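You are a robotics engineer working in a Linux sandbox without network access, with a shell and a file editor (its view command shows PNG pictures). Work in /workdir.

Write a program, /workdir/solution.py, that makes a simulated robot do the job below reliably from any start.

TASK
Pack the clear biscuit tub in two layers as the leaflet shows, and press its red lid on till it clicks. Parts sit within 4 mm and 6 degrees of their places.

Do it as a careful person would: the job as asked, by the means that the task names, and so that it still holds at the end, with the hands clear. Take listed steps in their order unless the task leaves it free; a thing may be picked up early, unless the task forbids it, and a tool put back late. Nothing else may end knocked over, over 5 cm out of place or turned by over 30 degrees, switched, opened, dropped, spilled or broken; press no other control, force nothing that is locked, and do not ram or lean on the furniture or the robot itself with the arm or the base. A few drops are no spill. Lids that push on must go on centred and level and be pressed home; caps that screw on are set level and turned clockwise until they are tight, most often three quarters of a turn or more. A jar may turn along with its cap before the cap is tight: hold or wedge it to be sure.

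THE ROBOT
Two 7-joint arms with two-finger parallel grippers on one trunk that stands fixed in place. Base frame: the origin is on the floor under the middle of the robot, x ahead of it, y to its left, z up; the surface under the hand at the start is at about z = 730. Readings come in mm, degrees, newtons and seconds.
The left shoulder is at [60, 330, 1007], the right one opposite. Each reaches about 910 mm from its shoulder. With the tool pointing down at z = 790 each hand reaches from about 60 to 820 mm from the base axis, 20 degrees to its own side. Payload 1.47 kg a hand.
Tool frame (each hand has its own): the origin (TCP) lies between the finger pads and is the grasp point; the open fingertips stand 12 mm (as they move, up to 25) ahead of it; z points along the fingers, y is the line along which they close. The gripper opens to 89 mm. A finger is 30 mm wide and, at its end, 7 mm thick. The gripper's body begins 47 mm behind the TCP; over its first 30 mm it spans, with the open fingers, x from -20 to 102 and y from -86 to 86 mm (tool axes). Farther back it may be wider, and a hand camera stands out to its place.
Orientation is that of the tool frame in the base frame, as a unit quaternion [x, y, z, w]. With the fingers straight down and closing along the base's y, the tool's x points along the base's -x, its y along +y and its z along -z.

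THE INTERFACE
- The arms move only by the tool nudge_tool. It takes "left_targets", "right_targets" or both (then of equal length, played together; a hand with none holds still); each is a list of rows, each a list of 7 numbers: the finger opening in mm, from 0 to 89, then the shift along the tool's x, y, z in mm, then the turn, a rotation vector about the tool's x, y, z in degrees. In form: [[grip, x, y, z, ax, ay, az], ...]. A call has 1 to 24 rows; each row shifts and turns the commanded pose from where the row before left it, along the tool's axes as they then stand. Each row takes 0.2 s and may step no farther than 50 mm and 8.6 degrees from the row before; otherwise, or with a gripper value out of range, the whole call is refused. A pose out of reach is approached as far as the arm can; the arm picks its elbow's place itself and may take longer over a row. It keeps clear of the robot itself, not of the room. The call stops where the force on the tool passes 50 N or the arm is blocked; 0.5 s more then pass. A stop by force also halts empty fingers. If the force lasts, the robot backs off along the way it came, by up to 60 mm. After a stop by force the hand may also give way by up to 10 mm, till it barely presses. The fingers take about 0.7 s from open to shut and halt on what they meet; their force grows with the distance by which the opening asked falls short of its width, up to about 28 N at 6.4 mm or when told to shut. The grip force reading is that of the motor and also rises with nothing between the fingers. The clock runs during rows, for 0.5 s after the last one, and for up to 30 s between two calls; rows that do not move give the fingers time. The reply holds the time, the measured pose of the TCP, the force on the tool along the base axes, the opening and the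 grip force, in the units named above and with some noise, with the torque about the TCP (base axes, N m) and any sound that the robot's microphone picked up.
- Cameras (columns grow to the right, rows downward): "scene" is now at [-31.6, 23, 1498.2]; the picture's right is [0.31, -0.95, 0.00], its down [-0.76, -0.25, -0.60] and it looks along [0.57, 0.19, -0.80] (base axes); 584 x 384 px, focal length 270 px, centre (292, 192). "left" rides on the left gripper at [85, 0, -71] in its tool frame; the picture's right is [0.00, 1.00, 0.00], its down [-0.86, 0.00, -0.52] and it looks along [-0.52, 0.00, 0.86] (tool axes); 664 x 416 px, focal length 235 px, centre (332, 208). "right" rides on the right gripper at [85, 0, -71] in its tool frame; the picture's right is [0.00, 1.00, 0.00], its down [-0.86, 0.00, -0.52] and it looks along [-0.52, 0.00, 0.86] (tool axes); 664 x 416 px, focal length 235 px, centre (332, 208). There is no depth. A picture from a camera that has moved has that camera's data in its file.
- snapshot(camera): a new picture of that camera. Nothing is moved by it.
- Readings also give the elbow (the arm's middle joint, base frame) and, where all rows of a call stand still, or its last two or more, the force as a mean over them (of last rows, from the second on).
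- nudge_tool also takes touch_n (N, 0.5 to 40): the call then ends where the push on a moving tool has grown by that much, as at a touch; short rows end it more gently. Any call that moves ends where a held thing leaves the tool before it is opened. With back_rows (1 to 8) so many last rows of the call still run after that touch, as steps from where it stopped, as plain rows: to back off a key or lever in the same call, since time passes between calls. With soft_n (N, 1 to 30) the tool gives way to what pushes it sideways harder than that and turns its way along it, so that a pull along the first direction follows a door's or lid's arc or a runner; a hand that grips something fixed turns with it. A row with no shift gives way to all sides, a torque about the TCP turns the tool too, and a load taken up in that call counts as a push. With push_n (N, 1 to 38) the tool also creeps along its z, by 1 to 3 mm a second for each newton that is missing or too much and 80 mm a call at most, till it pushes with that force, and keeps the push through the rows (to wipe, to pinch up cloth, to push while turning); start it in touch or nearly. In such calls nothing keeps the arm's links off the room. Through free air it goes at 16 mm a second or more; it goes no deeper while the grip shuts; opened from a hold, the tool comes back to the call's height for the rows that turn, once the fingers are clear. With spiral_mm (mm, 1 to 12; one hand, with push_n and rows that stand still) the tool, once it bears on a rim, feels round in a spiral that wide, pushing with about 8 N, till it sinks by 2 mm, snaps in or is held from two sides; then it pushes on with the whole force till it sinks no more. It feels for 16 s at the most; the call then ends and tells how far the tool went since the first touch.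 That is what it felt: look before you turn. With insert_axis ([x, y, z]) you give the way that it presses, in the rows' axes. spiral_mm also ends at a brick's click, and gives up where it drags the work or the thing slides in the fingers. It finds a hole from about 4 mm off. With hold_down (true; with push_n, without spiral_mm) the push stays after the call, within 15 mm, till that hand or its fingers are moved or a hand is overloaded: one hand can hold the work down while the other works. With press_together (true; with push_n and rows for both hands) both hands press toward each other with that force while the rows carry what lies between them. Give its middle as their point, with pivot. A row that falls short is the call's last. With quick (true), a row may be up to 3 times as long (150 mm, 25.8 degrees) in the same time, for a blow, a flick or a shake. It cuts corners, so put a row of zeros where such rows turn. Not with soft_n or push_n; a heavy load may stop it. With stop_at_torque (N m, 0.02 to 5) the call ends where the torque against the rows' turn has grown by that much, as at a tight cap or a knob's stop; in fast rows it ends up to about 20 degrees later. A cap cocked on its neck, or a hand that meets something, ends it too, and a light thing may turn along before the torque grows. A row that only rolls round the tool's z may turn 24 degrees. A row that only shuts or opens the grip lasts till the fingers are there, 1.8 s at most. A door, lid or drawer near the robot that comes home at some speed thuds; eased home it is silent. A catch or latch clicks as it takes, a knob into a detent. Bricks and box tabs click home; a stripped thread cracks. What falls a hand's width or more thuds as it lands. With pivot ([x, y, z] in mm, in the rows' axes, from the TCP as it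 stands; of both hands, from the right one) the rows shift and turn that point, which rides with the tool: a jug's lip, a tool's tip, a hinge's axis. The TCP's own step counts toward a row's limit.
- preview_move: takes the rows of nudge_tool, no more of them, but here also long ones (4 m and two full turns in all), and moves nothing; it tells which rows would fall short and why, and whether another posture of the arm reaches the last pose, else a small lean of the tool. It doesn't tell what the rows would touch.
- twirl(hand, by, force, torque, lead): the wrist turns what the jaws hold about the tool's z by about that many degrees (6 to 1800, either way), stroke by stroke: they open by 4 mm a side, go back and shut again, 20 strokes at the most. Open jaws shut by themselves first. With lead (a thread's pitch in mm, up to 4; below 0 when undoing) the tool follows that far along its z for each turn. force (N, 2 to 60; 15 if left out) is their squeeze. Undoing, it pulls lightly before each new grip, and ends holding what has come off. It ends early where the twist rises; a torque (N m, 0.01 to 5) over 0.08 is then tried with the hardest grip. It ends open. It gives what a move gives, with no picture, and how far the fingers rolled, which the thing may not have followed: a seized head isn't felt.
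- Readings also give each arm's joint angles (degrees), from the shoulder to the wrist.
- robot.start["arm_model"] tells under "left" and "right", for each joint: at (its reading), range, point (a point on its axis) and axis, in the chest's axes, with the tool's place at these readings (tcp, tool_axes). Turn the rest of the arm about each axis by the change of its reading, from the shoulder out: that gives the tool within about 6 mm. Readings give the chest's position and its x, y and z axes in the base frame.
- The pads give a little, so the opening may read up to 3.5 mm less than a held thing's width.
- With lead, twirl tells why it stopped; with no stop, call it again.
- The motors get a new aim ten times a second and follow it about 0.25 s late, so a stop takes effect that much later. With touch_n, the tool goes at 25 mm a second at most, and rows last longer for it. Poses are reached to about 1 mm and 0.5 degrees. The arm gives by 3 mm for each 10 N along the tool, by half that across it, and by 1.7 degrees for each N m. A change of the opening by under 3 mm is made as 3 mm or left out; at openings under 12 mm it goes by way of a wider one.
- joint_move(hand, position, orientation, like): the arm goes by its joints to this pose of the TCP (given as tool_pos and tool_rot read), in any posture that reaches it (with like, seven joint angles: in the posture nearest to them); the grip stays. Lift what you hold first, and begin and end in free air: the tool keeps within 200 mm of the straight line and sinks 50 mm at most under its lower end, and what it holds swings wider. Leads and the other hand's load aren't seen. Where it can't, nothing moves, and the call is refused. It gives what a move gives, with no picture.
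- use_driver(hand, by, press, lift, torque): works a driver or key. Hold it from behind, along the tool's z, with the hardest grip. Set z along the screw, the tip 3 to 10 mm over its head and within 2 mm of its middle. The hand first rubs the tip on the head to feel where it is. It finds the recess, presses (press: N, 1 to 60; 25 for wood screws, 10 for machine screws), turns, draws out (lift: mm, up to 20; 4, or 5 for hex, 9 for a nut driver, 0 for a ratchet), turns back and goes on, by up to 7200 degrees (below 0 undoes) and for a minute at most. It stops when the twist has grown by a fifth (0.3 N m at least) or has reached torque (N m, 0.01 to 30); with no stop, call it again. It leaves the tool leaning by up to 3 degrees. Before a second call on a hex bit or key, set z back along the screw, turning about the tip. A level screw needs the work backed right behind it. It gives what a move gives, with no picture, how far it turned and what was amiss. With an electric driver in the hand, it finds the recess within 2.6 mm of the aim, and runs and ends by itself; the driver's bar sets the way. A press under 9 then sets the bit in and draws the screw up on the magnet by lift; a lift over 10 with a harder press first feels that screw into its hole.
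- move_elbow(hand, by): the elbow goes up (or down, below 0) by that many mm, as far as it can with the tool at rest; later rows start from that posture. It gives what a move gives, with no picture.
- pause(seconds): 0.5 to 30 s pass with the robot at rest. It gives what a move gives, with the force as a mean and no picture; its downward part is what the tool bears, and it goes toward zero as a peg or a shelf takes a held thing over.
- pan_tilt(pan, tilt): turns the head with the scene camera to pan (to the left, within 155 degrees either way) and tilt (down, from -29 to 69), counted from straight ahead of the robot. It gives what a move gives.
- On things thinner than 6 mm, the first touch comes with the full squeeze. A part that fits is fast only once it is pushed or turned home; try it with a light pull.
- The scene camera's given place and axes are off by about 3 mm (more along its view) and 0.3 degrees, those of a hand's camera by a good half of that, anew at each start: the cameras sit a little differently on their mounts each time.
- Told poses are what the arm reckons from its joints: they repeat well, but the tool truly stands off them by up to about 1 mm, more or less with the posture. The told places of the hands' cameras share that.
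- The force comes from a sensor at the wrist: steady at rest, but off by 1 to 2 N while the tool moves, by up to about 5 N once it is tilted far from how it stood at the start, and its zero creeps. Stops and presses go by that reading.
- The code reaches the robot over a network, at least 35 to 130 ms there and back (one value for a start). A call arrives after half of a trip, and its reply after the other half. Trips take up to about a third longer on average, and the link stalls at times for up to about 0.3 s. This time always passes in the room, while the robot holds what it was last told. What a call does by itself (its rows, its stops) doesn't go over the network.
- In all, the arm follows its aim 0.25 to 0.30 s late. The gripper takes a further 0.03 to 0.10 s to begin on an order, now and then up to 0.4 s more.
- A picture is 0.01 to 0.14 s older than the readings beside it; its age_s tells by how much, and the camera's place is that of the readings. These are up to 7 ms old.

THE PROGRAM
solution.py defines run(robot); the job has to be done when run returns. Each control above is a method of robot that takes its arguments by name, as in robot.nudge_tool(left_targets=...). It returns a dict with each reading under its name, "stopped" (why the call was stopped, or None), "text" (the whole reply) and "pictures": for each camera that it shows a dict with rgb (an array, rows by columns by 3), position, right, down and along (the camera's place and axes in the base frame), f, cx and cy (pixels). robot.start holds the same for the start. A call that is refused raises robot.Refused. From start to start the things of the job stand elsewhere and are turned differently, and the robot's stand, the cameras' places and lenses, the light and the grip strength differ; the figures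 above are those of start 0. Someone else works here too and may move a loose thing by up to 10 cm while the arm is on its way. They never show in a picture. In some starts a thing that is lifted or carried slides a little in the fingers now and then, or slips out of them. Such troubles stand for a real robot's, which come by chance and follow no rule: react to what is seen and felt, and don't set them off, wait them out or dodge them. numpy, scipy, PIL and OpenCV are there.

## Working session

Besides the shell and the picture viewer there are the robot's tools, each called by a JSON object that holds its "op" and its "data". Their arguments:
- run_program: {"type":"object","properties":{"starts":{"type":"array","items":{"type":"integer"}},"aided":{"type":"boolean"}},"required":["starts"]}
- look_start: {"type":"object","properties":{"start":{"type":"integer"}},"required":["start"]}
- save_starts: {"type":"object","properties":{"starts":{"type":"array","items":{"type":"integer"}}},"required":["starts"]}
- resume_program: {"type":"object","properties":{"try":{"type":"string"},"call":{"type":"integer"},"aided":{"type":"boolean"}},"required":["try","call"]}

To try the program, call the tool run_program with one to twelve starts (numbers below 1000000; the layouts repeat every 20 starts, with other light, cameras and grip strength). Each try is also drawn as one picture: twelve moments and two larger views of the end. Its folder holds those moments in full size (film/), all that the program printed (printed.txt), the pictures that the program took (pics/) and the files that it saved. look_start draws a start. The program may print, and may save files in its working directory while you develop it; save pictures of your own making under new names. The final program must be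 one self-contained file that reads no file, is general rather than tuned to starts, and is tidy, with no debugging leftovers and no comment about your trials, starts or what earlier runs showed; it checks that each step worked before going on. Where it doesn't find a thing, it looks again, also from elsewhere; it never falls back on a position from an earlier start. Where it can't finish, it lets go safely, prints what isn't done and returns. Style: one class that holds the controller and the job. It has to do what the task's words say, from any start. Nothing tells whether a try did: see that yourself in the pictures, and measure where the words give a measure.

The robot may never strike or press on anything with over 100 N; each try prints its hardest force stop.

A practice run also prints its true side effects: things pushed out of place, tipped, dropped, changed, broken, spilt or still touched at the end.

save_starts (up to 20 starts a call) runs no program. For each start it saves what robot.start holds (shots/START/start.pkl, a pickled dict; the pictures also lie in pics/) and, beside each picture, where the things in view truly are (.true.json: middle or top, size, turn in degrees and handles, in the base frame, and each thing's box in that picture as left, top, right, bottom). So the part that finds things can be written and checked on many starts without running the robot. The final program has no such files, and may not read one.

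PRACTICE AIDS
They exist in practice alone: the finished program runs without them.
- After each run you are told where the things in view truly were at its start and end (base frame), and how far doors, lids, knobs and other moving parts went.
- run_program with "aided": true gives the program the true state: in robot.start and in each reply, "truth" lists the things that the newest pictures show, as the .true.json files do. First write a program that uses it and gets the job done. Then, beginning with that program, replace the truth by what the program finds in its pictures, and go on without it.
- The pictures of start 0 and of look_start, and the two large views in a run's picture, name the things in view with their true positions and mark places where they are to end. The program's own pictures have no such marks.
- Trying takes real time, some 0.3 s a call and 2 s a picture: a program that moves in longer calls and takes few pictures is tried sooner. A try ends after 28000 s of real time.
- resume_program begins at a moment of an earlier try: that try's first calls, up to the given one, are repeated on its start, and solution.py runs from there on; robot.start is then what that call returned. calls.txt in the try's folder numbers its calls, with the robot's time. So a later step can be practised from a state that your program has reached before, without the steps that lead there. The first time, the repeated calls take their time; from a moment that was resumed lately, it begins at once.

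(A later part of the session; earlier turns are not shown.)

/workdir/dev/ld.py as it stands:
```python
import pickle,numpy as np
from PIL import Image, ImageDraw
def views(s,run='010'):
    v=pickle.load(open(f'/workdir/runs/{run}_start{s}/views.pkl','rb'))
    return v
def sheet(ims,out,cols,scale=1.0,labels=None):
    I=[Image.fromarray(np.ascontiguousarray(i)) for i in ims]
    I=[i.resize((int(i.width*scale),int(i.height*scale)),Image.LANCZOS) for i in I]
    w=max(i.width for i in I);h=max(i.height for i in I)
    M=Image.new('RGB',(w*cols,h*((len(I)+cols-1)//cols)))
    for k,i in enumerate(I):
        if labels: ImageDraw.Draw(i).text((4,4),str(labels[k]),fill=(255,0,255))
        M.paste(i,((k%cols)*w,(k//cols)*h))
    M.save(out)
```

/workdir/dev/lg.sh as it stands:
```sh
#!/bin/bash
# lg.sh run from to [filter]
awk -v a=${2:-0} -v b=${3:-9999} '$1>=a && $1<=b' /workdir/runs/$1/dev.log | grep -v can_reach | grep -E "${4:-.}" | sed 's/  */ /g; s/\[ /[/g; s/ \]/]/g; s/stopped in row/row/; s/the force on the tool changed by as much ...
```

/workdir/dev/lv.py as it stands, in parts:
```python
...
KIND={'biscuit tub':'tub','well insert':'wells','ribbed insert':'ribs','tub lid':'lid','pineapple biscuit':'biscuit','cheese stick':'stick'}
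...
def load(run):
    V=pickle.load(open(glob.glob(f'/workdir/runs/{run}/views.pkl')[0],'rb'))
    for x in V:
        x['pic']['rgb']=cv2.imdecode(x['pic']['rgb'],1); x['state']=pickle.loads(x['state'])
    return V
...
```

{"op": "run_program", "data": {"starts": [200,203,208,212,214,215,217,218,230,231,233,245]}}

```text
start 200: the program ran to its end; ended at 381 s after 239 calls; force stops 0; side effects: none; picture: runs/026_start200/film.png
truly, at the start (base frame, mm): biscuit tub middle [633.0, 88.0, 761.0], turned -94.0 degrees; well insert middle [491.0, 411.0, 744.0], turned 70.0 degrees; ribbed insert middle [660.0, 334.0, 741.0], turned -90.0 degrees; pineapple biscuit middle [545.0, -61.0, 745.0], turned 90.0 degrees; pineapple biscuit middle [546.0, -120.0, 745.0], turned 130.0 degrees; pineapple biscuit middle [546.0, -179.0, 745.0], turned 170.0 degrees; pineapple biscuit middle [487.0, -61.0, 745.0], turned -150.0 degrees; pineapple biscuit middle [487.0, -120.0, 745.0], turned -110.0 degrees; pineapple biscuit middle [487.0, -179.0, 745.0], turned -70.0 degrees; cheese stick middle [496.0, 229.0, 741.0], turned -95.0 degrees; cheese stick middle [488.0, 182.0, 741.0], turned -104.0 degrees; cheese stick middle [480.0, 136.0, 741.0], turned -97.0 degrees; cheese stick middle [472.0, 90.0, 741.0], turned -106.0 degrees; tub lid middle [660.0, -105.0, 747.0], turned -90.0 degrees; cheese stick sheet middle [484.0, 159.0, 734.0], turned -100.0 degrees; biscuit sheet middle [516.0, -120.0, 734.0], turned -90.0 degrees
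truly, at the end (base frame, mm): biscuit tub middle [633.0, 88.0, 761.0], turned -94.0 degrees; well insert middle [634.0, 86.0, 748.0], turned 85.0 degrees; ribbed insert middle [634.0, 88.0, 774.0], turned -94.0 degrees; cheese stick middle [636.0, 113.0, 773.0], turned -94.0 degrees; cheese stick middle [638.0, 145.0, 773.0], turned -94.0 degrees; cheese stick middle [633.0, 65.0, 773.0], turned -94.0 degrees; cheese stick middle [630.0, 32.0, 773.0], turned -94.0 degrees; tub lid middle [634.0, 87.0, 803.0], turned -94.0 degrees; measuring cup middle [410.0, 587.0, 750.0], turned -84.0 degrees; chilled dough roll middle [487.0, -595.0, 759.0], turned 90.0 degrees; six-sided end ring middle [485.0, -480.0, 738.0], turned -90.0 degrees; measuring cup middle [537.0, 585.0, 750.0], turned -90.0 degrees; saucer middle [487.0, -595.0, 736.0], turned 90.0 degrees; measuring cup middle [365.0, 683.0, 750.0], turned -96.0 degrees; measuring cup middle [492.0, 682.0, 750.0], turned -102.0 degrees; plunger knob middle [572.0, -480.0, 744.0], turned 90.0 degrees
The tub is packed and its lid has clicked.
calls 239 pics 62 real 408 robot 380.7 click True

start 203: the program ran to its end; ended at 357 s after 242 calls; force stops 0; side effects: none; picture: runs/026_start203/film.png
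truly, at the start (base frame, mm): biscuit tub middle [688.0, 97.0, 761.0], turned -86.0 degrees; well insert middle [541.0, 280.0, 744.0], turned -178.0 degrees; ribbed insert middle [696.0, 288.0, 741.0], turned -90.0 degrees; pineapple biscuit middle [584.0, -87.0, 745.0], turned 89.0 degrees; pineapple biscuit middle [583.0, -146.0, 745.0], turned 129.0 degrees; pineapple biscuit middle [581.0, -205.0, 745.0], turned 169.0 degrees; pineapple biscuit middle [526.0, -86.0, 745.0], turned -151.0 degrees; pineapple biscuit middle [524.0, -145.0, 745.0], turned -111.0 degrees; pineapple biscuit middle [523.0, -204.0, 745.0], turned -71.0 degrees; cheese stick middle [533.0, 154.0, 741.0], turned -86.0 degrees; cheese stick middle [532.0, 107.0, 741.0], turned -95.0 degrees; cheese stick middle [531.0, 60.0, 741.0], turned -88.0 degrees; cheese stick middle [530.0, 13.0, 741.0], turned -97.0 degrees; tub lid middle [704.0, -172.0, 747.0], turned -93.0 degrees; biscuit sheet middle [553.0, -145.0, 734.0], turned -91.0 degrees; cheese stick sheet middle [532.0, 83.0, 734.0], turned -91.0 degrees
truly, at the end (base frame, mm): biscuit tub middle [689.0, 99.0, 761.0], turned -86.0 degrees; well insert middle [689.0, 99.0, 748.0], turned -86.0 degrees; ribbed insert middle [690.0, 100.0, 774.0], turned -86.0 degrees; cheese stick middle [687.0, 155.0, 773.0], turned -86.0 degrees; cheese stick middle [688.0, 122.0, 773.0], turned -86.0 degrees; cheese stick middle [694.0, 44.0, 773.0], turned -85.0 degrees; cheese stick middle [692.0, 76.0, 773.0], turned -86.0 degrees; tub lid middle [690.0, 99.0, 803.0], turned -86.0 degrees; measuring cup middle [459.0, 537.0, 750.0], turned -84.0 degrees; six-sided end ring middle [535.0, -530.0, 738.0], turned -90.0 degrees; chilled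 dough roll middle [537.0, -645.0, 759.0], turned 90.0 degrees; measuring cup middle [587.0, 535.0, 750.0], turned -90.0 degrees; measuring cup middle [542.0, 632.0, 750.0], turned -102.0 degrees; saucer middle [537.0, -645.0, 736.0], turned 90.0 degrees; plunger knob middle [622.0, -530.0, 744.0], turned 90.0 degrees; barrel cap middle [600.0, -435.0, 737.0], turned 90.0 degrees
The tub is packed and its lid has clicked.
calls 242 pics 62 real 391 robot 357.2 click True

start 208: the program ran to its end; ended at 373 s after 236 calls; force stops 0; side effects: none; picture: runs/026_start208/film.png
truly, at the start (base frame, mm): biscuit tub middle [608.0, 157.0, 761.0], turned -91.0 degrees; well insert middle [450.0, 358.0, 744.0], turned -82.0 degrees; ribbed insert middle [603.0, 437.0, 741.0], turned 76.0 degrees; pineapple biscuit middle [488.0, -76.0, 745.0], turned 84.0 degrees; pineapple biscuit middle [482.0, -134.0, 745.0], turned 124.0 degrees; pineapple biscuit middle [477.0, -193.0, 745.0], turned 164.0 degrees; pineapple biscuit middle [430.0, -70.0, 745.0], turned -156.0 degrees; pineapple biscuit middle [424.0, -128.0, 745.0], turned -116.0 degrees; pineapple biscuit middle [418.0, -187.0, 745.0], turned -76.0 degrees; cheese stick middle [458.0, 184.0, 741.0], turned -99.0 degrees; cheese stick middle [447.0, 138.0, 741.0], turned -108.0 degrees; cheese stick middle [436.0, 93.0, 741.0], turned -101.0 degrees; cheese stick middle [424.0, 47.0, 741.0], turned -110.0 degrees; tub lid middle [610.0, -105.0, 747.0], turned -90.0 degrees; biscuit sheet middle [453.0, -131.0, 734.0], turned -96.0 degrees; cheese stick sheet middle [441.0, 116.0, 734.0], turned -104.0 degrees
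truly, at the end (base frame, mm): biscuit tub middle [608.0, 157.0, 761.0], turned -91.0 degrees; well insert middle [609.0, 155.0, 748.0], turned -91.0 degrees; ribbed insert middle [609.0, 157.0, 774.0], turned -91.0 degrees; tub lid middle [609.0, 157.0, 803.0], turned -91.0 degrees; chilled dough roll middle [437.0, -595.0, 759.0], turned 90.0 degrees; measuring cup middle [360.0, 587.0, 750.0], turned -84.0 degrees; six-sided end ring middle [435.0, -480.0, 738.0], turned -90.0 degrees; measuring cup middle [487.0, 585.0, 750.0], turned -90.0 degrees; saucer middle [437.0, -595.0, 736.0], turned 90.0 degrees; plunger knob middle [522.0, -480.0, 744.0], turned 90.0 degrees; measuring cup middle [442.0, 682.0, 750.0], turned -102.0 degrees; measuring cup middle [315.0, 683.0, 750.0], turned -96.0 degrees; barrel cap middle [500.0, -385.0, 737.0], turned 90.0 degrees; press barrel middle [600.0, -395.0, 780.0], turned 90.0 degrees; plunger middle [600.0, -480.0, 776.0], turned 90.0 degrees; measuring cup middle [564.0, 690.0, 750.0], turned -78.0 degrees
The tub is packed and its lid has clicked.
calls 236 pics 61 real 394 robot 373.4 click True

start 212: the program ran to its end; ended at 382 s after 253 calls; force stops 0; side effects: none; picture: runs/026_start212/film.png
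truly, at the start (base frame, mm): biscuit tub middle [734.0, 189.0, 761.0], turned -80.0 degrees; well insert middle [578.0, 434.0, 744.0], turned 107.0 degrees; ribbed insert middle [730.0, 403.0, 741.0], turned -95.0 degrees; pineapple biscuit middle [624.0, -27.0, 745.0], turned 92.0 degrees; pineapple biscuit middle [627.0, -86.0, 745.0], turned 132.0 degrees; pineapple biscuit middle [629.0, -145.0, 745.0], turned 172.0 degrees; pineapple biscuit middle [566.0, -29.0, 745.0], turned -148.0 degrees; pineapple biscuit middle [568.0, -88.0, 745.0], turned -108.0 degrees; pineapple biscuit middle [570.0, -147.0, 745.0], turned -68.0 degrees; cheese stick middle [576.0, 223.0, 741.0], turned -85.0 degrees; cheese stick middle [576.0, 176.0, 741.0], turned -94.0 degrees; cheese stick middle [576.0, 129.0, 741.0], turned -87.0 degrees; cheese stick middle [577.0, 82.0, 741.0], turned -96.0 degrees; tub lid middle [752.0, -44.0, 747.0], turned -93.0 degrees; biscuit sheet middle [597.0, -87.0, 734.0], turned -88.0 degrees; cheese stick sheet middle [576.0, 152.0, 734.0], turned -90.0 degrees
truly, at the end (base frame, mm): biscuit tub middle [736.0, 187.0, 761.0], turned -80.0 degrees; well insert middle [737.0, 189.0, 748.0], turned 100.0 degrees; ribbed insert middle [737.0, 187.0, 774.0], turned 100.0 degrees; tub lid middle [736.0, 187.0, 803.0], turned -80.0 degrees; measuring cup middle [510.0, 637.0, 750.0], turned -84.0 degrees; chilled dough roll middle [587.0, -545.0, 759.0], turned 90.0 degrees; saucer middle [587.0, -545.0, 736.0], turned 90.0 degrees; six-sided end ring middle [585.0, -430.0, 738.0], turned -90.0 degrees; measuring cup middle [637.0, 635.0, 750.0], turned -90.0 degrees; measuring cup middle [592.0, 732.0, 750.0], turned -102.0 degrees;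 plunger knob middle [672.0, -430.0, 744.0], turned 90.0 degrees; barrel cap middle [650.0, -335.0, 737.0], turned 90.0 degrees; press stand middle [715.0, -610.0, 749.0], turned -90.0 degrees
The tub is packed and its lid has clicked.
calls 253 pics 63 real 408 robot 381.6 click True

start 214: the program ran to its end; ended at 393 s after 256 calls; force stops 0; side effects: none; picture: runs/026_start214/film.png
truly, at the start (base frame, mm): biscuit tub middle [629.0, -7.0, 761.0], turned -78.0 degrees; well insert middle [494.0, 265.0, 744.0], turned -94.0 degrees; ribbed insert middle [633.0, 225.0, 741.0], turned -88.0 degrees; pineapple biscuit middle [547.0, -155.0, 745.0], turned 88.0 degrees; pineapple biscuit middle [545.0, -214.0, 745.0], turned 128.0 degrees; pineapple biscuit middle [543.0, -273.0, 745.0], turned 168.0 degrees; pineapple biscuit middle [488.0, -154.0, 745.0], turned -152.0 degrees; pineapple biscuit middle [486.0, -213.0, 745.0], turned -112.0 degrees; pineapple biscuit middle [485.0, -272.0, 745.0], turned -72.0 degrees; cheese stick middle [486.0, 70.0, 741.0], turned -86.0 degrees; cheese stick middle [485.0, 23.0, 741.0], turned -95.0 degrees; cheese stick middle [485.0, -24.0, 741.0], turned -88.0 degrees; cheese stick middle [484.0, -71.0, 741.0], turned -97.0 degrees; tub lid middle [660.0, -205.0, 747.0], turned -90.0 degrees; biscuit sheet middle [516.0, -214.0, 734.0], turned -92.0 degrees; cheese stick sheet middle [485.0, -1.0, 734.0], turned -91.0 degrees
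truly, at the end (base frame, mm): biscuit tub middle [630.0, -9.0, 761.0], turned -78.0 degrees; well insert middle [631.0, -9.0, 748.0], turned -78.0 degrees; ribbed insert middle [631.0, -9.0, 774.0], turned -78.0 degrees; cheese stick middle [620.0, 45.0, 773.0], turned -78.0 degrees; cheese stick middle [627.0, 13.0, 773.0], turned -78.0 degrees; cheese stick middle [635.0, -32.0, 773.0], turned -78.0 degrees; cheese stick middle [642.0, -65.0, 773.0], turned -78.0 degrees; tub lid middle [630.0, -8.0, 803.0], turned -78.0 degrees; measuring cup middle [409.0, 487.0, 750.0], turned -84.0 degrees; measuring cup middle [365.0, 583.0, 750.0], turned -96.0 degrees; measuring cup middle [492.0, 582.0, 750.0], turned -102.0 degrees; measuring cup middle [537.0, 485.0, 750.0], turned -90.0 degrees; six-sided end ring middle [485.0, -580.0, 738.0], turned -90.0 degrees; barrel cap middle [550.0, -485.0, 737.0], turned 90.0 degrees; chilled dough roll middle [487.0, -695.0, 759.0], turned 90.0 degrees; plunger knob middle [572.0, -580.0, 744.0], turned 90.0 degrees
The tub is packed and its lid has clicked.
calls 256 pics 63 real 456 robot 392.8 click True

start 215: the program ran to its end; ended at 395 s after 253 calls; force stops 0; side effects: none; picture: runs/026_start215/film.png
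truly, at the start (base frame, mm): biscuit tub middle [575.0, 63.0, 761.0], turned -86.0 degrees; well insert middle [443.0, 260.0, 744.0], turned -100.0 degrees; ribbed insert middle [591.0, 306.0, 741.0], turned -93.0 degrees; pineapple biscuit middle [475.0, -138.0, 745.0], turned 87.0 degrees; pineapple biscuit middle [472.0, -197.0, 745.0], turned 127.0 degrees; pineapple biscuit middle [469.0, -256.0, 745.0], turned 167.0 degrees; pineapple biscuit middle [416.0, -135.0, 745.0], turned -153.0 degrees; pineapple biscuit middle [413.0, -194.0, 745.0], turned -113.0 degrees; pineapple biscuit middle [410.0, -253.0, 745.0], turned -73.0 degrees; cheese stick middle [450.0, 93.0, 741.0], turned -87.0 degrees; cheese stick middle [448.0, 46.0, 741.0], turned -96.0 degrees; cheese stick middle [446.0, -1.0, 741.0], turned -89.0 degrees; cheese stick middle [444.0, -48.0, 741.0], turned -98.0 degrees; tub lid middle [596.0, -145.0, 747.0], turned -92.0 degrees; biscuit sheet middle [442.0, -196.0, 734.0], turned -93.0 degrees; cheese stick sheet middle [447.0, 23.0, 734.0], turned -92.0 degrees
truly, at the end (base frame, mm): biscuit tub middle [575.0, 63.0, 761.0], turned -86.0 degrees; well insert middle [576.0, 63.0, 748.0], turned -86.0 degrees; ribbed insert middle [576.0, 63.0, 774.0], turned -86.0 degrees; cheese stick middle [573.0, 120.0, 773.0], turned -87.0 degrees; cheese stick middle [575.0, 86.0, 773.0], turned -87.0 degrees; cheese stick middle [579.0, 7.0, 773.0], turned -86.0 degrees; cheese stick middle [577.0, 40.0, 773.0], turned -86.0 degrees; tub lid middle [576.0, 63.0, 803.0], turned -86.0 degrees; measuring cup middle [359.0, 537.0, 750.0], turned -84.0 degrees; measuring cup middle [487.0, 535.0, 750.0], turned -90.0 degrees; six-sided end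 ring middle [435.0, -530.0, 738.0], turned -90.0 degrees; chilled dough roll middle [437.0, -645.0, 759.0], turned 90.0 degrees; measuring cup middle [442.0, 632.0, 750.0], turned -102.0 degrees; plunger knob middle [522.0, -530.0, 744.0], turned 90.0 degrees; measuring cup middle [315.0, 633.0, 750.0], turned -96.0 degrees; barrel cap middle [500.0, -435.0, 737.0], turned 90.0 degrees
The tub is packed and its lid has clicked.
calls 253 pics 61 real 430 robot 395.3 click True

start 217: the program ran to its end; ended at 388 s after 255 calls; force stops 0; side effects: none; picture: runs/026_start217/film.png
truly, at the start (base frame, mm): biscuit tub middle [627.0, 125.0, 761.0], turned -75.0 degrees; well insert middle [513.0, 341.0, 744.0], turned -94.0 degrees; ribbed insert middle [652.0, 344.0, 741.0], turned -87.0 degrees; pineapple biscuit middle [532.0, -85.0, 745.0], turned 91.0 degrees; pineapple biscuit middle [533.0, -144.0, 745.0], turned 131.0 degrees; pineapple biscuit middle [534.0, -203.0, 745.0], turned 171.0 degrees; pineapple biscuit middle [473.0, -86.0, 745.0], turned -149.0 degrees; pineapple biscuit middle [474.0, -145.0, 745.0], turned -109.0 degrees; pineapple biscuit middle [476.0, -204.0, 745.0], turned -69.0 degrees; cheese stick middle [476.0, 206.0, 741.0], turned -88.0 degrees; cheese stick middle [473.0, 159.0, 741.0], turned -97.0 degrees; cheese stick middle [471.0, 112.0, 741.0], turned -90.0 degrees; cheese stick middle [468.0, 65.0, 741.0], turned -99.0 degrees; tub lid middle [660.0, -105.0, 747.0], turned -90.0 degrees; biscuit sheet middle [504.0, -145.0, 734.0], turned -89.0 degrees; cheese stick sheet middle [472.0, 135.0, 734.0], turned -93.0 degrees
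truly, at the end (base frame, mm): biscuit tub middle [627.0, 127.0, 761.0], turned -75.0 degrees; well insert middle [627.0, 127.0, 748.0], turned -75.0 degrees; ribbed insert middle [627.0, 125.0, 774.0], turned -75.0 degrees; cheese stick middle [613.0, 178.0, 773.0], turned -74.0 degrees; cheese stick middle [634.0, 103.0, 773.0], turned -75.0 degrees; cheese stick middle [621.0, 147.0, 773.0], turned -75.0 degrees; cheese stick middle [643.0, 70.0, 773.0], turned -75.0 degrees; tub lid middle [626.0, 127.0, 803.0], turned -75.0 degrees; measuring cup middle [410.0, 587.0, 750.0], turned -84.0 degrees; chilled dough roll middle [487.0, -595.0, 759.0], turned 90.0 degrees; six-sided end ring middle [485.0, -480.0, 738.0], turned -90.0 degrees; measuring cup middle [537.0, 585.0, 750.0], turned -90.0 degrees; saucer middle [487.0, -595.0, 736.0], turned 90.0 degrees; measuring cup middle [365.0, 683.0, 750.0], turned -96.0 degrees; measuring cup middle [492.0, 682.0, 750.0], turned -102.0 degrees; plunger knob middle [572.0, -480.0, 744.0], turned 90.0 degrees
The tub is packed and its lid has clicked.
calls 255 pics 65 real 425 robot 387.5 click True

start 218: the program ran to its end; ended at 414 s after 269 calls; force stops 0; side effects: none; picture: runs/026_start218/film.png
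truly, at the start (base frame, mm): biscuit tub middle [595.0, 20.0, 761.0], turned -84.0 degrees; well insert middle [436.0, 247.0, 744.0], turned -171.0 degrees; ribbed insert middle [603.0, 212.0, 741.0], turned -93.0 degrees; pineapple biscuit middle [486.0, -136.0, 745.0], turned 88.0 degrees; pineapple biscuit middle [483.0, -195.0, 745.0], turned 128.0 degrees; pineapple biscuit middle [481.0, -254.0, 745.0], turned 168.0 degrees; pineapple biscuit middle [427.0, -134.0, 745.0], turned -152.0 degrees; pineapple biscuit middle [425.0, -192.0, 745.0], turned -112.0 degrees; pineapple biscuit middle [422.0, -251.0, 745.0], turned -72.0 degrees; cheese stick middle [451.0, 97.0, 741.0], turned -86.0 degrees; cheese stick middle [450.0, 50.0, 741.0], turned -95.0 degrees; cheese stick middle [449.0, 3.0, 741.0], turned -88.0 degrees; cheese stick middle [449.0, -44.0, 741.0], turned -97.0 degrees; tub lid middle [603.0, -227.0, 747.0], turned -93.0 degrees; biscuit sheet middle [454.0, -194.0, 734.0], turned -92.0 degrees; press barrel middle [600.0, -495.0, 780.0], turned 90.0 degrees
truly, at the end (base frame, mm): biscuit tub middle [595.0, 21.0, 761.0], turned -84.0 degrees; well insert middle [595.0, 20.0, 748.0], turned -84.0 degrees; ribbed insert middle [596.0, 21.0, 774.0], turned -84.0 degrees; cheese stick middle [598.0, -2.0, 773.0], turned -84.0 degrees; cheese stick middle [589.0, 77.0, 773.0], turned -84.0 degrees; cheese stick middle [593.0, 44.0, 773.0], turned -84.0 degrees; cheese stick middle [602.0, -35.0, 773.0], turned -84.0 degrees; tub lid middle [595.0, 21.0, 803.0], turned -84.0 degrees; measuring cup middle [359.0, 487.0, 750.0], turned -84.0 degrees; measuring cup middle [442.0, 582.0, 750.0], turned -102.0 degrees; measuring cup middle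 [487.0, 485.0, 750.0], turned -90.0 degrees; measuring cup middle [315.0, 583.0, 750.0], turned -96.0 degrees; six-sided end ring middle [435.0, -580.0, 738.0], turned -90.0 degrees; barrel cap middle [500.0, -485.0, 737.0], turned 90.0 degrees; plunger knob middle [522.0, -580.0, 744.0], turned 90.0 degrees; chilled dough roll middle [437.0, -695.0, 759.0], turned 90.0 degrees
The tub is packed and its lid has clicked.
calls 269 pics 63 real 441 robot 413.6 click True

start 230: the program ran to its end; ended at 454 s after 297 calls; force stops 0; side effects: none; picture: runs/026_start230/film.png
truly, at the start (base frame, mm): biscuit tub middle [678.0, 42.0, 761.0], turned -85.0 degrees; well insert middle [536.0, 211.0, 744.0], turned 7.0 degrees; ribbed insert middle [694.0, 252.0, 741.0], turned -89.0 degrees; pineapple biscuit middle [576.0, -149.0, 745.0], turned 88.0 degrees; pineapple biscuit middle [575.0, -208.0, 745.0], turned 128.0 degrees; pineapple biscuit middle [573.0, -267.0, 745.0], turned 168.0 degrees; pineapple biscuit middle [518.0, -148.0, 745.0], turned -152.0 degrees; pineapple biscuit middle [516.0, -207.0, 745.0], turned -112.0 degrees; pineapple biscuit middle [514.0, -266.0, 745.0], turned -72.0 degrees; cheese stick middle [521.0, 79.0, 741.0], turned -89.0 degrees; cheese stick middle [518.0, 32.0, 741.0], turned -98.0 degrees; cheese stick middle [515.0, -14.0, 741.0], turned -91.0 degrees; cheese stick middle [511.0, -61.0, 741.0], turned -100.0 degrees; tub lid middle [697.0, -204.0, 747.0], turned -90.0 degrees; biscuit sheet middle [545.0, -208.0, 734.0], turned -92.0 degrees; cheese stick sheet middle [516.0, 9.0, 734.0], turned -94.0 degrees
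truly, at the end (base frame, mm): biscuit tub middle [665.0, -17.0, 761.0], turned -85.0 degrees; well insert middle [666.0, -18.0, 748.0], turned 95.0 degrees; ribbed insert middle [667.0, -18.0, 774.0], turned -85.0 degrees; cheese stick middle [669.0, -40.0, 773.0], turned -85.0 degrees; cheese stick middle [661.0, 37.0, 773.0], turned -84.0 degrees; cheese stick middle [665.0, 3.0, 773.0], turned -84.0 degrees; cheese stick middle [672.0, -73.0, 773.0], turned -84.0 degrees; tub lid middle [666.0, -17.0, 803.0], turned -85.0 degrees; measuring cup middle [459.0, 487.0, 750.0], turned -84.0 degrees; measuring cup middle [415.0, 583.0, 750.0], turned -96.0 degrees; measuring cup middle [542.0, 582.0, 750.0], turned -102.0 degrees; six-sided end ring middle [535.0, -580.0, 738.0], turned -90.0 degrees; measuring cup middle [587.0, 485.0, 750.0], turned -90.0 degrees; chilled dough roll middle [537.0, -695.0, 759.0], turned 90.0 degrees; barrel cap middle [600.0, -485.0, 737.0], turned 90.0 degrees; plunger knob middle [622.0, -580.0, 744.0], turned 90.0 degrees
T 22 Trouble: the tub isn't where it was.
The tub is packed and its lid has clicked.
calls 297 pics 69 real 517 robot 453.5 click True

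start 231: the program ran to its end; ended at 400 s after 264 calls; force stops 0; side effects: none; picture: runs/026_start231/film.png
truly, at the start (base frame, mm): biscuit tub middle [747.0, 184.0, 761.0], turned -95.0 degrees; well insert middle [575.0, 391.0, 744.0], turned -89.0 degrees; ribbed insert middle [761.0, 411.0, 741.0], turned -92.0 degrees; pineapple biscuit middle [644.0, 12.0, 745.0], turned 88.0 degrees; pineapple biscuit middle [642.0, -47.0, 745.0], turned 128.0 degrees; pineapple biscuit middle [640.0, -106.0, 745.0], turned 168.0 degrees; pineapple biscuit middle [585.0, 14.0, 745.0], turned -152.0 degrees; pineapple biscuit middle [583.0, -45.0, 745.0], turned -112.0 degrees; pineapple biscuit middle [581.0, -104.0, 745.0], turned -72.0 degrees; cheese stick middle [609.0, 249.0, 741.0], turned -86.0 degrees; cheese stick middle [608.0, 202.0, 741.0], turned -95.0 degrees; cheese stick middle [607.0, 155.0, 741.0], turned -88.0 degrees; cheese stick middle [607.0, 108.0, 741.0], turned -97.0 degrees; tub lid middle [760.0, -55.0, 747.0], turned -90.0 degrees; cheese stick sheet middle [608.0, 178.0, 734.0], turned -91.0 degrees; measuring cup middle [510.0, 637.0, 750.0], turned -84.0 degrees
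truly, at the end (base frame, mm): biscuit tub middle [749.0, 183.0, 761.0], turned -95.0 degrees; well insert middle [751.0, 184.0, 748.0], turned 85.0 degrees; ribbed insert middle [748.0, 182.0, 774.0], turned -95.0 degrees; tub lid middle [749.0, 183.0, 803.0], turned -94.0 degrees; measuring cup middle [510.0, 637.0, 750.0], turned -84.0 degrees; chilled dough roll middle [587.0, -545.0, 759.0], turned 90.0 degrees; saucer middle [587.0, -545.0, 736.0], turned 90.0 degrees; six-sided end ring middle [585.0, -430.0, 738.0], turned -90.0 degrees; measuring cup middle [637.0, 635.0, 750.0], turned -90.0 degrees; measuring cup middle [592.0, 732.0, 750.0], turned -102.0 degrees; plunger knob middle [672.0, -430.0, 744.0], turned 90.0 degrees; barrel cap middle [650.0, -335.0, 737.0], turned 90.0 degrees; press stand middle [715.0, -610.0, 749.0], turned -90.0 degrees
T 115 Trouble: the pineapple biscuit isn't where it was.
The tub is packed and its lid has clicked.
calls 264 pics 69 real 442 robot 399.5 click True

start 233: the program ran to its end; ended at 435 s after 298 calls; force stops 0; side effects: none; picture: runs/026_start233/film.png
truly, at the start (base frame, mm): biscuit tub middle [752.0, 153.0, 761.0], turned 94.0 degrees; well insert middle [612.0, 410.0, 744.0], turned -92.0 degrees; ribbed insert middle [754.0, 381.0, 741.0], turned -92.0 degrees; pineapple biscuit middle [636.0, -13.0, 745.0], turned 85.0 degrees; pineapple biscuit middle [630.0, -71.0, 745.0], turned 125.0 degrees; pineapple biscuit middle [625.0, -130.0, 745.0], turned 165.0 degrees; pineapple biscuit middle [577.0, -7.0, 745.0], turned -155.0 degrees; pineapple biscuit middle [572.0, -66.0, 745.0], turned -115.0 degrees; pineapple biscuit middle [567.0, -125.0, 745.0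], turned -75.0 degrees; cheese stick middle [581.0, 240.0, 741.0], turned -78.0 degrees; cheese stick middle [587.0, 193.0, 741.0], turned -87.0 degrees; cheese stick middle [592.0, 147.0, 741.0], turned -80.0 degrees; cheese stick middle [598.0, 100.0, 741.0], turned -89.0 degrees; tub lid middle [760.0, -55.0, 747.0], turned -90.0 degrees; cheese stick sheet middle [590.0, 170.0, 734.0], turned -83.0 degrees; biscuit sheet middle [601.0, -69.0, 734.0], turned -95.0 degrees
truly, at the end (base frame, mm): biscuit tub middle [754.0, 152.0, 761.0], turned 94.0 degrees; well insert middle [755.0, 152.0, 748.0], turned 94.0 degrees; ribbed insert middle [754.0, 151.0, 774.0], turned -86.0 degrees; tub lid middle [754.0, 152.0, 803.0], turned -86.0 degrees; measuring cup middle [510.0, 637.0, 750.0], turned -84.0 degrees; chilled dough roll middle [587.0, -545.0, 759.0], turned 90.0 degrees; measuring cup middle [465.0, 733.0, 750.0], turned -96.0 degrees; saucer middle [587.0, -545.0, 736.0], turned 90.0 degrees; six-sided end ring middle [585.0, -430.0, 738.0], turned -90.0 degrees; measuring cup middle [637.0, 635.0, 750.0], turned -90.0 degrees; measuring cup middle [592.0, 732.0, 750.0], turned -102.0 degrees; plunger knob middle [672.0, -430.0, 744.0], turned 90.0 degrees; barrel cap middle [650.0, -335.0, 737.0], turned 90.0 degrees; press stand middle [715.0, -610.0, 749.0], turned -90.0 degrees
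T 158 Trouble: the ribbed insert catches above its place.
The tub is packed and its lid has clicked.
calls 298 pics 72 real 507 robot 435.0 click True

start 245: the program ran to its end; ended at 368 s after 248 calls; force stops 0; side effects: none; picture: runs/026_start245/film.png
truly, at the start (base frame, mm): biscuit tub middle [643.0, 141.0, 761.0], turned -83.0 degrees; well insert middle [502.0, 367.0, 744.0], turned -94.0 degrees; ribbed insert middle [643.0, 360.0, 741.0], turned -88.0 degrees; pineapple biscuit middle [534.0, -42.0, 745.0], turned 95.0 degrees; pineapple biscuit middle [539.0, -101.0, 745.0], turned 135.0 degrees; pineapple biscuit middle [544.0, -160.0, 745.0], turned 175.0 degrees; pineapple biscuit middle [476.0, -47.0, 745.0], turned -145.0 degrees; pineapple biscuit middle [481.0, -106.0, 745.0], turned -105.0 degrees; pineapple biscuit middle [485.0, -165.0, 745.0], turned -65.0 degrees; cheese stick middle [475.0, 193.0, 741.0], turned -85.0 degrees; cheese stick middle [474.0, 146.0, 741.0], turned -94.0 degrees; cheese stick middle [474.0, 99.0, 741.0], turned -87.0 degrees; cheese stick middle [474.0, 52.0, 741.0], turned -96.0 degrees; tub lid middle [660.0, -105.0, 747.0], turned -90.0 degrees; biscuit sheet middle [510.0, -104.0, 734.0], turned -85.0 degrees; cheese stick sheet middle [474.0, 122.0, 734.0], turned -90.0 degrees
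truly, at the end (base frame, mm): biscuit tub middle [643.0, 141.0, 761.0], turned -83.0 degrees; well insert middle [643.0, 140.0, 748.0], turned -83.0 degrees; ribbed insert middle [643.0, 141.0, 774.0], turned -84.0 degrees; tub lid middle [644.0, 141.0, 803.0], turned -83.0 degrees; measuring cup middle [410.0, 587.0, 750.0], turned -84.0 degrees; chilled dough roll middle [487.0, -595.0, 759.0], turned 90.0 degrees; six-sided end ring middle [485.0, -480.0, 738.0], turned -90.0 degrees; measuring cup middle [537.0, 585.0, 750.0], turned -90.0 degrees; saucer middle [487.0, -595.0, 736.0], turned 90.0 degrees; measuring cup middle [365.0, 683.0, 750.0], turned -96.0 degrees; measuring cup middle [492.0, 682.0, 750.0], turned -102.0 degrees; plunger knob middle [572.0, -480.0, 744.0], turned 90.0 degrees; barrel cap middle [550.0, -385.0, 737.0], turned 90.0 degrees; measuring cup middle [614.0, 690.0, 750.0], turned -78.0 degrees; press barrel middle [650.0, -395.0, 780.0], turned 90.0 degrees; plunger middle [650.0, -480.0, 776.0], turned 90.0 degrees
The tub is packed and its lid has clicked.
calls 248 pics 63 real 420 robot 368.0 click True
```

```bash
cd /workdir && grep -h "travel off" runs/026_*/dev.log | head -20; echo; dev/lg.sh 026_start233 128 175; echo; dev/lg.sh 026_start230 5 30
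```

```text
95   travel off [ 0.1  1.3  2.7  0.3  0.  -0.4]

129 align [0.1 0.4 0.3 -0. 0.2 -0.]
130 lower h -0.7 xy [-0.6 0.3] F [-0.2, 0.2, 0.6] M [-0.02, 0.0, -0.01]
131 set_grip 0.0 -> 7.9 27.6
133 snap 36 l [777.7 166.4 865.8] [4.4 10.1 0.1]
133 fit ribs 1 [780.8 167. 823.1] y-85.5 t1.1 sh 0.93/0.92 vis 0.87 dbt 0.23 
133 see_held [4.4 0.3 42.6]
133 fit tub 1 [750.8 151.6 730.] y-86.1 t0.0 sh 0.59/0.48 vis 0.67 dbt 0.16 
134 align [-0. -0.6 0.3 0.1 -0.4 -0.2]
135 align [0.6 0.3 -0. -0. 0.4 0.3]
136 snap 37 l [747.6 151.3 839.7] [4.1 11.5 -0.6]
136 fit ribs 1 [751.7 151.4 797.1] y-85.9 t0.3 sh 0.91/0.87 vis 0.87 dbt 0.23 
136 see_held [4.5 0.3 42.5]
140 align [0.4 -1. -0.1 0. 0.3 0.3]
141 ! [746.9 150.9 830.4] F [-0.1, 0.2, -0.1] M [-0.02, 0.0, 0.0] open 8.4 row 4 (left hand): touch
141 lower h 24.8 xy [-0.1 -0.7] F [-0.1, 0.2, -0.1] M [-0.02, 0.0, 0.0]
143 contact [-9.3 -3.5] F [-0.2, 0.2, -0.1]
145 align [0.2 -0.3 -0.6 -0. -0. -0.2]
146 snap 38 l [747.3 150. 839.1] [3.6 11.1 -0.6]
146 fit ribs 1 [750.3 147.3 800.8] y-84.9 t2.0 sh 0.54/0.48 vis 0.87 dbt 0.91 
146 see_held [4.5 0.3 42.5]
147 align [0.1 0.3 0.6 0. -0. 0.3]
148 ! [746.8 150.5 827.2] F [-0.1, 0.5, -0.1] M [-0.05, 0.0, -0.01] open 8.4 row 4 (left hand): touch
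148 lower h 21.6 xy [-0.2 0.8] F [-0.1, 0.5, -0.1] M [-0.05, 0.0, -0.01]
150 snap 39 l [776.7 151.2 848.9] [3.6 11.1 -0.6]
150 fit ribs 1 [777.6 152.1 814.3] y-85.0 t2.1 sh 0.58/0.57 vis 0.87 dbt 1.11 
150 see_held [4.5 0.3 42.5]
150 fit tub 1 [750.9 151.7 730.] y-86.1 t0.0 sh 0.62/0.39 vis 0.63 dbt 0.20 
151 align [-0.6 0.4 0. 0.2 -0.1 0.3]
152 align [0.9 0.4 0. 0.1 -0. -0.2]
153 snap 40 l [748. 151.3 839.8] [3.6 11.1 -0.5]
153 fit ribs 1 [751.1 149.4 800.5] y-85.5 t1.7 sh 0.57/0.47 vis 0.87 dbt 1.23 
153 see_held [4.5 0.3 42.5]
157 align [0.8 0.1 -0.5 0.4 -0.1 0.1]
158 ! [747. 151.8 827.4] F [-0.3, 0.5, -0.1] M [-0.06, -0.02, -0.01] open 8.4 row 4 (left hand): touch
158 lower h 21.8 xy [-0.1 0.2] F [-0.3, 0.5, -0.1] M [-0.06, -0.02, -0.01]
158 TROUBLE the ribbed insert catches above its place
160 ! [747.6 381.4 772.8] F [-0.2, 0.0, 1.2] M [0.05, -0.08, -0.01] open 7.9 row 22 (left hand): touch
160 lower h 0.2 xy [-0.6 0.4] F [-0.2, 0.0, 1.2] M [0.05, -0.08, -0.01]
161 set_grip 13.0 -> 13.2 0.1
162 put_back 
164 snap 41 l [752. 151.6 850.7] [0.2 9.9 -0.1]
164 fit wells 1 [751.6 152.3 734.] y-86.2 t0.0 sh 0.66/0.65 vis 1.00 dbt 0.18 
164 inspect ('ribs', set(), [array([752. , 380.7, 730.])])
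164 search ('ribs', 0, [array([752. , 380.7, 730.])])
165 choose_plan == ribs [752. 380.7 730.] left w8 take [-1.8 10. -0.] put [3.8 10. 0.] cost 2.0 q [-9 58 44 64 -44 63 -146]
167 snap 42 l [748.6 381.1 833.7] [-2. 9.9 -0.1]
167 fit ribs 1 [752.2 381. 729.9] y87.8 t0.0 sh 1.00/1.00 vis 1.00 dbt 0.22 
168 align [-0.5 0.4 -0.1 0.1 -0.1 0.2]
169 snap 43 l [748.3 380.8 789.7] [-2. 9.9 0.1]
169 fit ribs 1 [752.1 380.5 729.9] y87.8 t0.0 sh 0.74/0.51 vis 0.87 dbt 0.14 
169 fit ribs 2 [752.5 381. 728.9] y87.9 t0.0 sh 0.99/0.99 vis 0.94 dbt 0.07 
169 fit ribs 2 [752.1 380.5 730.] y87.8 t0.0 sh 0.71/0.51 vis 0.93 dbt 0.10 
171 align [-0.4 0.1 -0.3 0.1 0.4 0.2]
172 lower h 0.2 xy [0.2 -0.2] F [-0.2, 0.4, 0.5] M [-0.05, -0.01, -0.01]
173 set_grip 0.0 -> 7.9 27.9
175 snap 44 l [777.8 166.9 866.4] [3.5 9.6 0.3]
175 fit ribs 1 [780.2 167.2 829.2] y-86.2 t0.4 sh 0.91/0.89 vis 0.87 dbt 0.24 
175 see_held [3.8 -0. 37.1]
175 fit tub 1 [750.8 152. 730.] y-86.1 t0.0 sh 0.65/0.45 vis 0.69 dbt 0.17 

5 unfold [-74.6 40.1 103.5 111.2 -35.5 86.8 -141.]
6 snap 1 l [490.2 260.1 1000.] [0.1 -6. 0.1]
6 fit other 1 [-1.1 -1. 0.1] y0.1 t0.0 sh 0.98/0.67 vis 1.00 dbt 0.25 
7 locate wells 1 [(535, 210, 730, 0.97)]
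7 locate ribs 1 [(693, 251, 730, 1.0)]
7 locate lid 1 [(697, -204, 730, 1.0)]
9 snap 2 l [646.7 42.9 900.9] [0.1 -0.1 0.1]
9 locate tub 1 [(677, 41, 730, 0.65)]
11 snap 3 l [661.8 65.9 879.8] [-0.3 0.2 -0.2]
11 fit tub 1 [677.5 41.3 730.] y94.7 t0.0 sh 0.70/0.49 vis 0.94 dbt 0.15 
11 fit tub 2 [677.4 41.2 730.] y94.7 t0.0 sh 0.67/0.44 vis 0.97 dbt 0.12 
11 locate biscuit 6 [(574, -267, 734, 1.0), (518, -148, 734, 1.0), (515, -266, 734, 1.0), (516, -207, 734, 1.0), (575, -208, 734, 1.0), (577, -149, 734, 0.99)]
11 locate stick 4 [(518, 33, 734, 0.99), (521, 80, 734, 0.97), (515, -14, 734, 0.93), (511, -62, 734, 0.8)]
12 choose_plan == wells [535.3 210.3 730.] left w10 take [6.8 -5. 0.] put [94.7 -5. 0.] cost 0.7 q [-10 58 61 69 -49 79 -134]
14 snap 4 l [536.8 210.1 832.2] [6.8 -5.1 -0.]
14 fit wells 1 [535.2 210. 729.9] y6.7 t0.0 sh 0.96/0.94 vis 0.78 dbt 0.10 
15 align [0. -0.2 -0. -0. -0.1 0.]
16 snap 5 l [536.6 210.4 790.] [6.8 -5.1 -0.]
16 fit wells 1 [535.3 210. 729.9] y6.8 t0.0 sh 0.96/0.94 vis 0.80 dbt 0.08 
16 fit wells 2 [535.3 210. 729.7] y6.8 t0.0 sh 0.96/0.94 vis 0.79 dbt 0.06 
16 fit wells 2 [535.3 210. 730.] y6.7 t0.0 sh 0.96/0.94 vis 0.79 dbt 0.06 
16 align [-0.2 -0.3 1.9 -0. -0.1 0.]
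17 lower h 0.4 xy [0.5 -0.5] F [-0.1, 0.1, 0.0] M [-0.02, -0.01, 0.01]
18 set_grip 0.0 -> 10.0 25.9
20 snap 6 l [647.3 58.1 842.1] [94.8 -5. -0.3]
20 fit wells 1 [647.9 56.6 805.6] y94.7 t0.8 sh 0.95/0.94 vis 0.77 dbt 0.97 
20 see_held [-1.7 -0.3 36.5]
20 fit tub 1 [681.5 41.5 730.] y-85.2 t0.0 sh 0.09/0.02 vis 0.66 dbt 0.47 
22 snap 7 l [632. 68.2 862.4] [94.8 -4.9 0.3]
22 fit wells 1 [632.5 66.8 825.9] y94.7 t1.8 sh 0.91/0.88 vis 0.77 dbt 0.94 
22 see_held [-1.7 -0.6 36.5]
22 fit tub 1 [681.9 39.7 730.] y-83.3 t0.0 sh 0.08/0.04 vis 0.68 dbt 0.48 
22 TROUBLE the tub isn't where it was
24 ! [535.9 211.1 767.4] F [-0.2, -0.1, -0.1] M [0.05, 0.06, 0.01] open 10.0 row 21 (left hand): touch
24 lower h 0.9 xy [-0.6 -0.8] F [-0.2, -0.1, -0.1] M [0.05, 0.06, 0.01]
25 set_grip 15.0 -> 15.2 0.0
26 put_back 
28 snap 8 l [676.5 41.6 849.5] [-0.3 10.2 0.3]
28 fit tub 1 [676.1 40.6 730.] y-88.2 t0.0 sh 0.04/0.01 vis 0.93 dbt 0.75 
28 locate tub 2 [(663, -16, 730, 0.83), (686, 11, 730, 0.68)]
30 snap 9 l [648.9 8.5 880.1] [0.2 9.8 -0.]
30 fit tub 1 [663.1 -16.1 730.] y95.3 t0.0 sh 0.83/0.75 vis 1.00 dbt 0.15 
30 fit tub 2 [663.2 -16. 730.] y95.3 t0.0 sh 0.83/0.81 vis 1.00 dbt 0.09 
```

View /workdir/runs/026_start233/film.png

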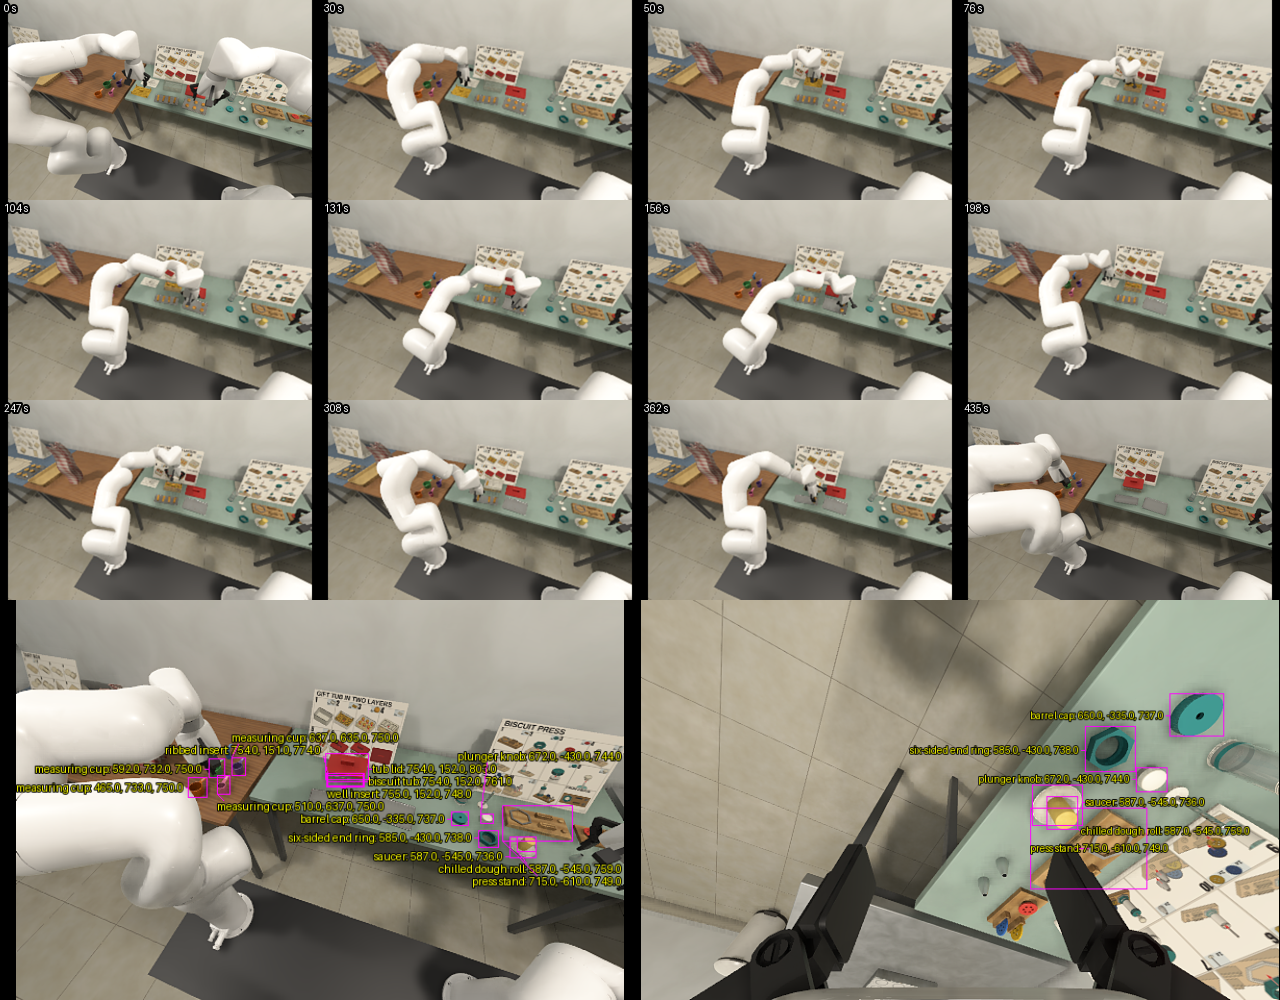

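```bash
cd /workdir && cat > /tmp/t1.py <<'EOF'
exec(open('/workdir/dev/lv.py').read().split("if __name__")[0])
import re
for run in ['025_start1','025_start2','025_start4','025_start6','025_start7','025_start9']:
    log=open(f'/workdir/runs/{run}/dev.log').read().splitlines()
    drops=[(int(l.split()[0]),l.split()[2]) for l in log if ' DROP ' in l and l.split()[2] in('biscuit','stick')]
    V=pickle.load(open(f'/workdir/runs/{run}/views.pkl','rb'))
    for c,k in drops:
        before=[x for x in V if x['call']<=c]
        out=set()
        for i,x in enumerate(V):
            if c<x['call']<c+14:
                for t in x['truth'] or []:
                    if KIND.get(t['name'])==k and (t['tilt']>3 or round(t['foot_top_z'][0]) not in (734,737,766)):
                        out.add((tuple(np.round(t['centre']).tolist()),t['tilt'],t['foot_top_z'][0]))
        print(run,c,k,[i for i,x in enumerate(V) if x['call']>c][:1],out)
EOF
python3 /tmp/t1.py; grep -c DROP runs/*/dev.log | grep -v ':0'
```

```text
025_start1 100 biscuit [29] {((546.0, -18.0, 750.0), 163, 735.0)}
025_start2 56 biscuit [17] set()
025_start2 250 stick [69] {((564.0, 14.0, 737.0), 180, 730.0)}
025_start4 91 biscuit [27] {((530.0, -39.0, 741.0), 0, 730.0)}
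025_start4 253 stick [71] {((507.0, 40.0, 737.0), 0, 730.0)}
025_start6 96 biscuit [29] {((541.0, 23.0, 744.0), 84, 723.0)}
025_start7 100 biscuit [29] set()
025_start9 133 biscuit [41] {((540.0, 177.0, 741.0), 166, 725.0)}
runs/025_start1/dev.log:2
runs/025_start2/dev.log:4
runs/025_start4/dev.log:5
runs/025_start6/dev.log:2
runs/025_start7/dev.log:2
runs/025_start9/dev.log:2
```

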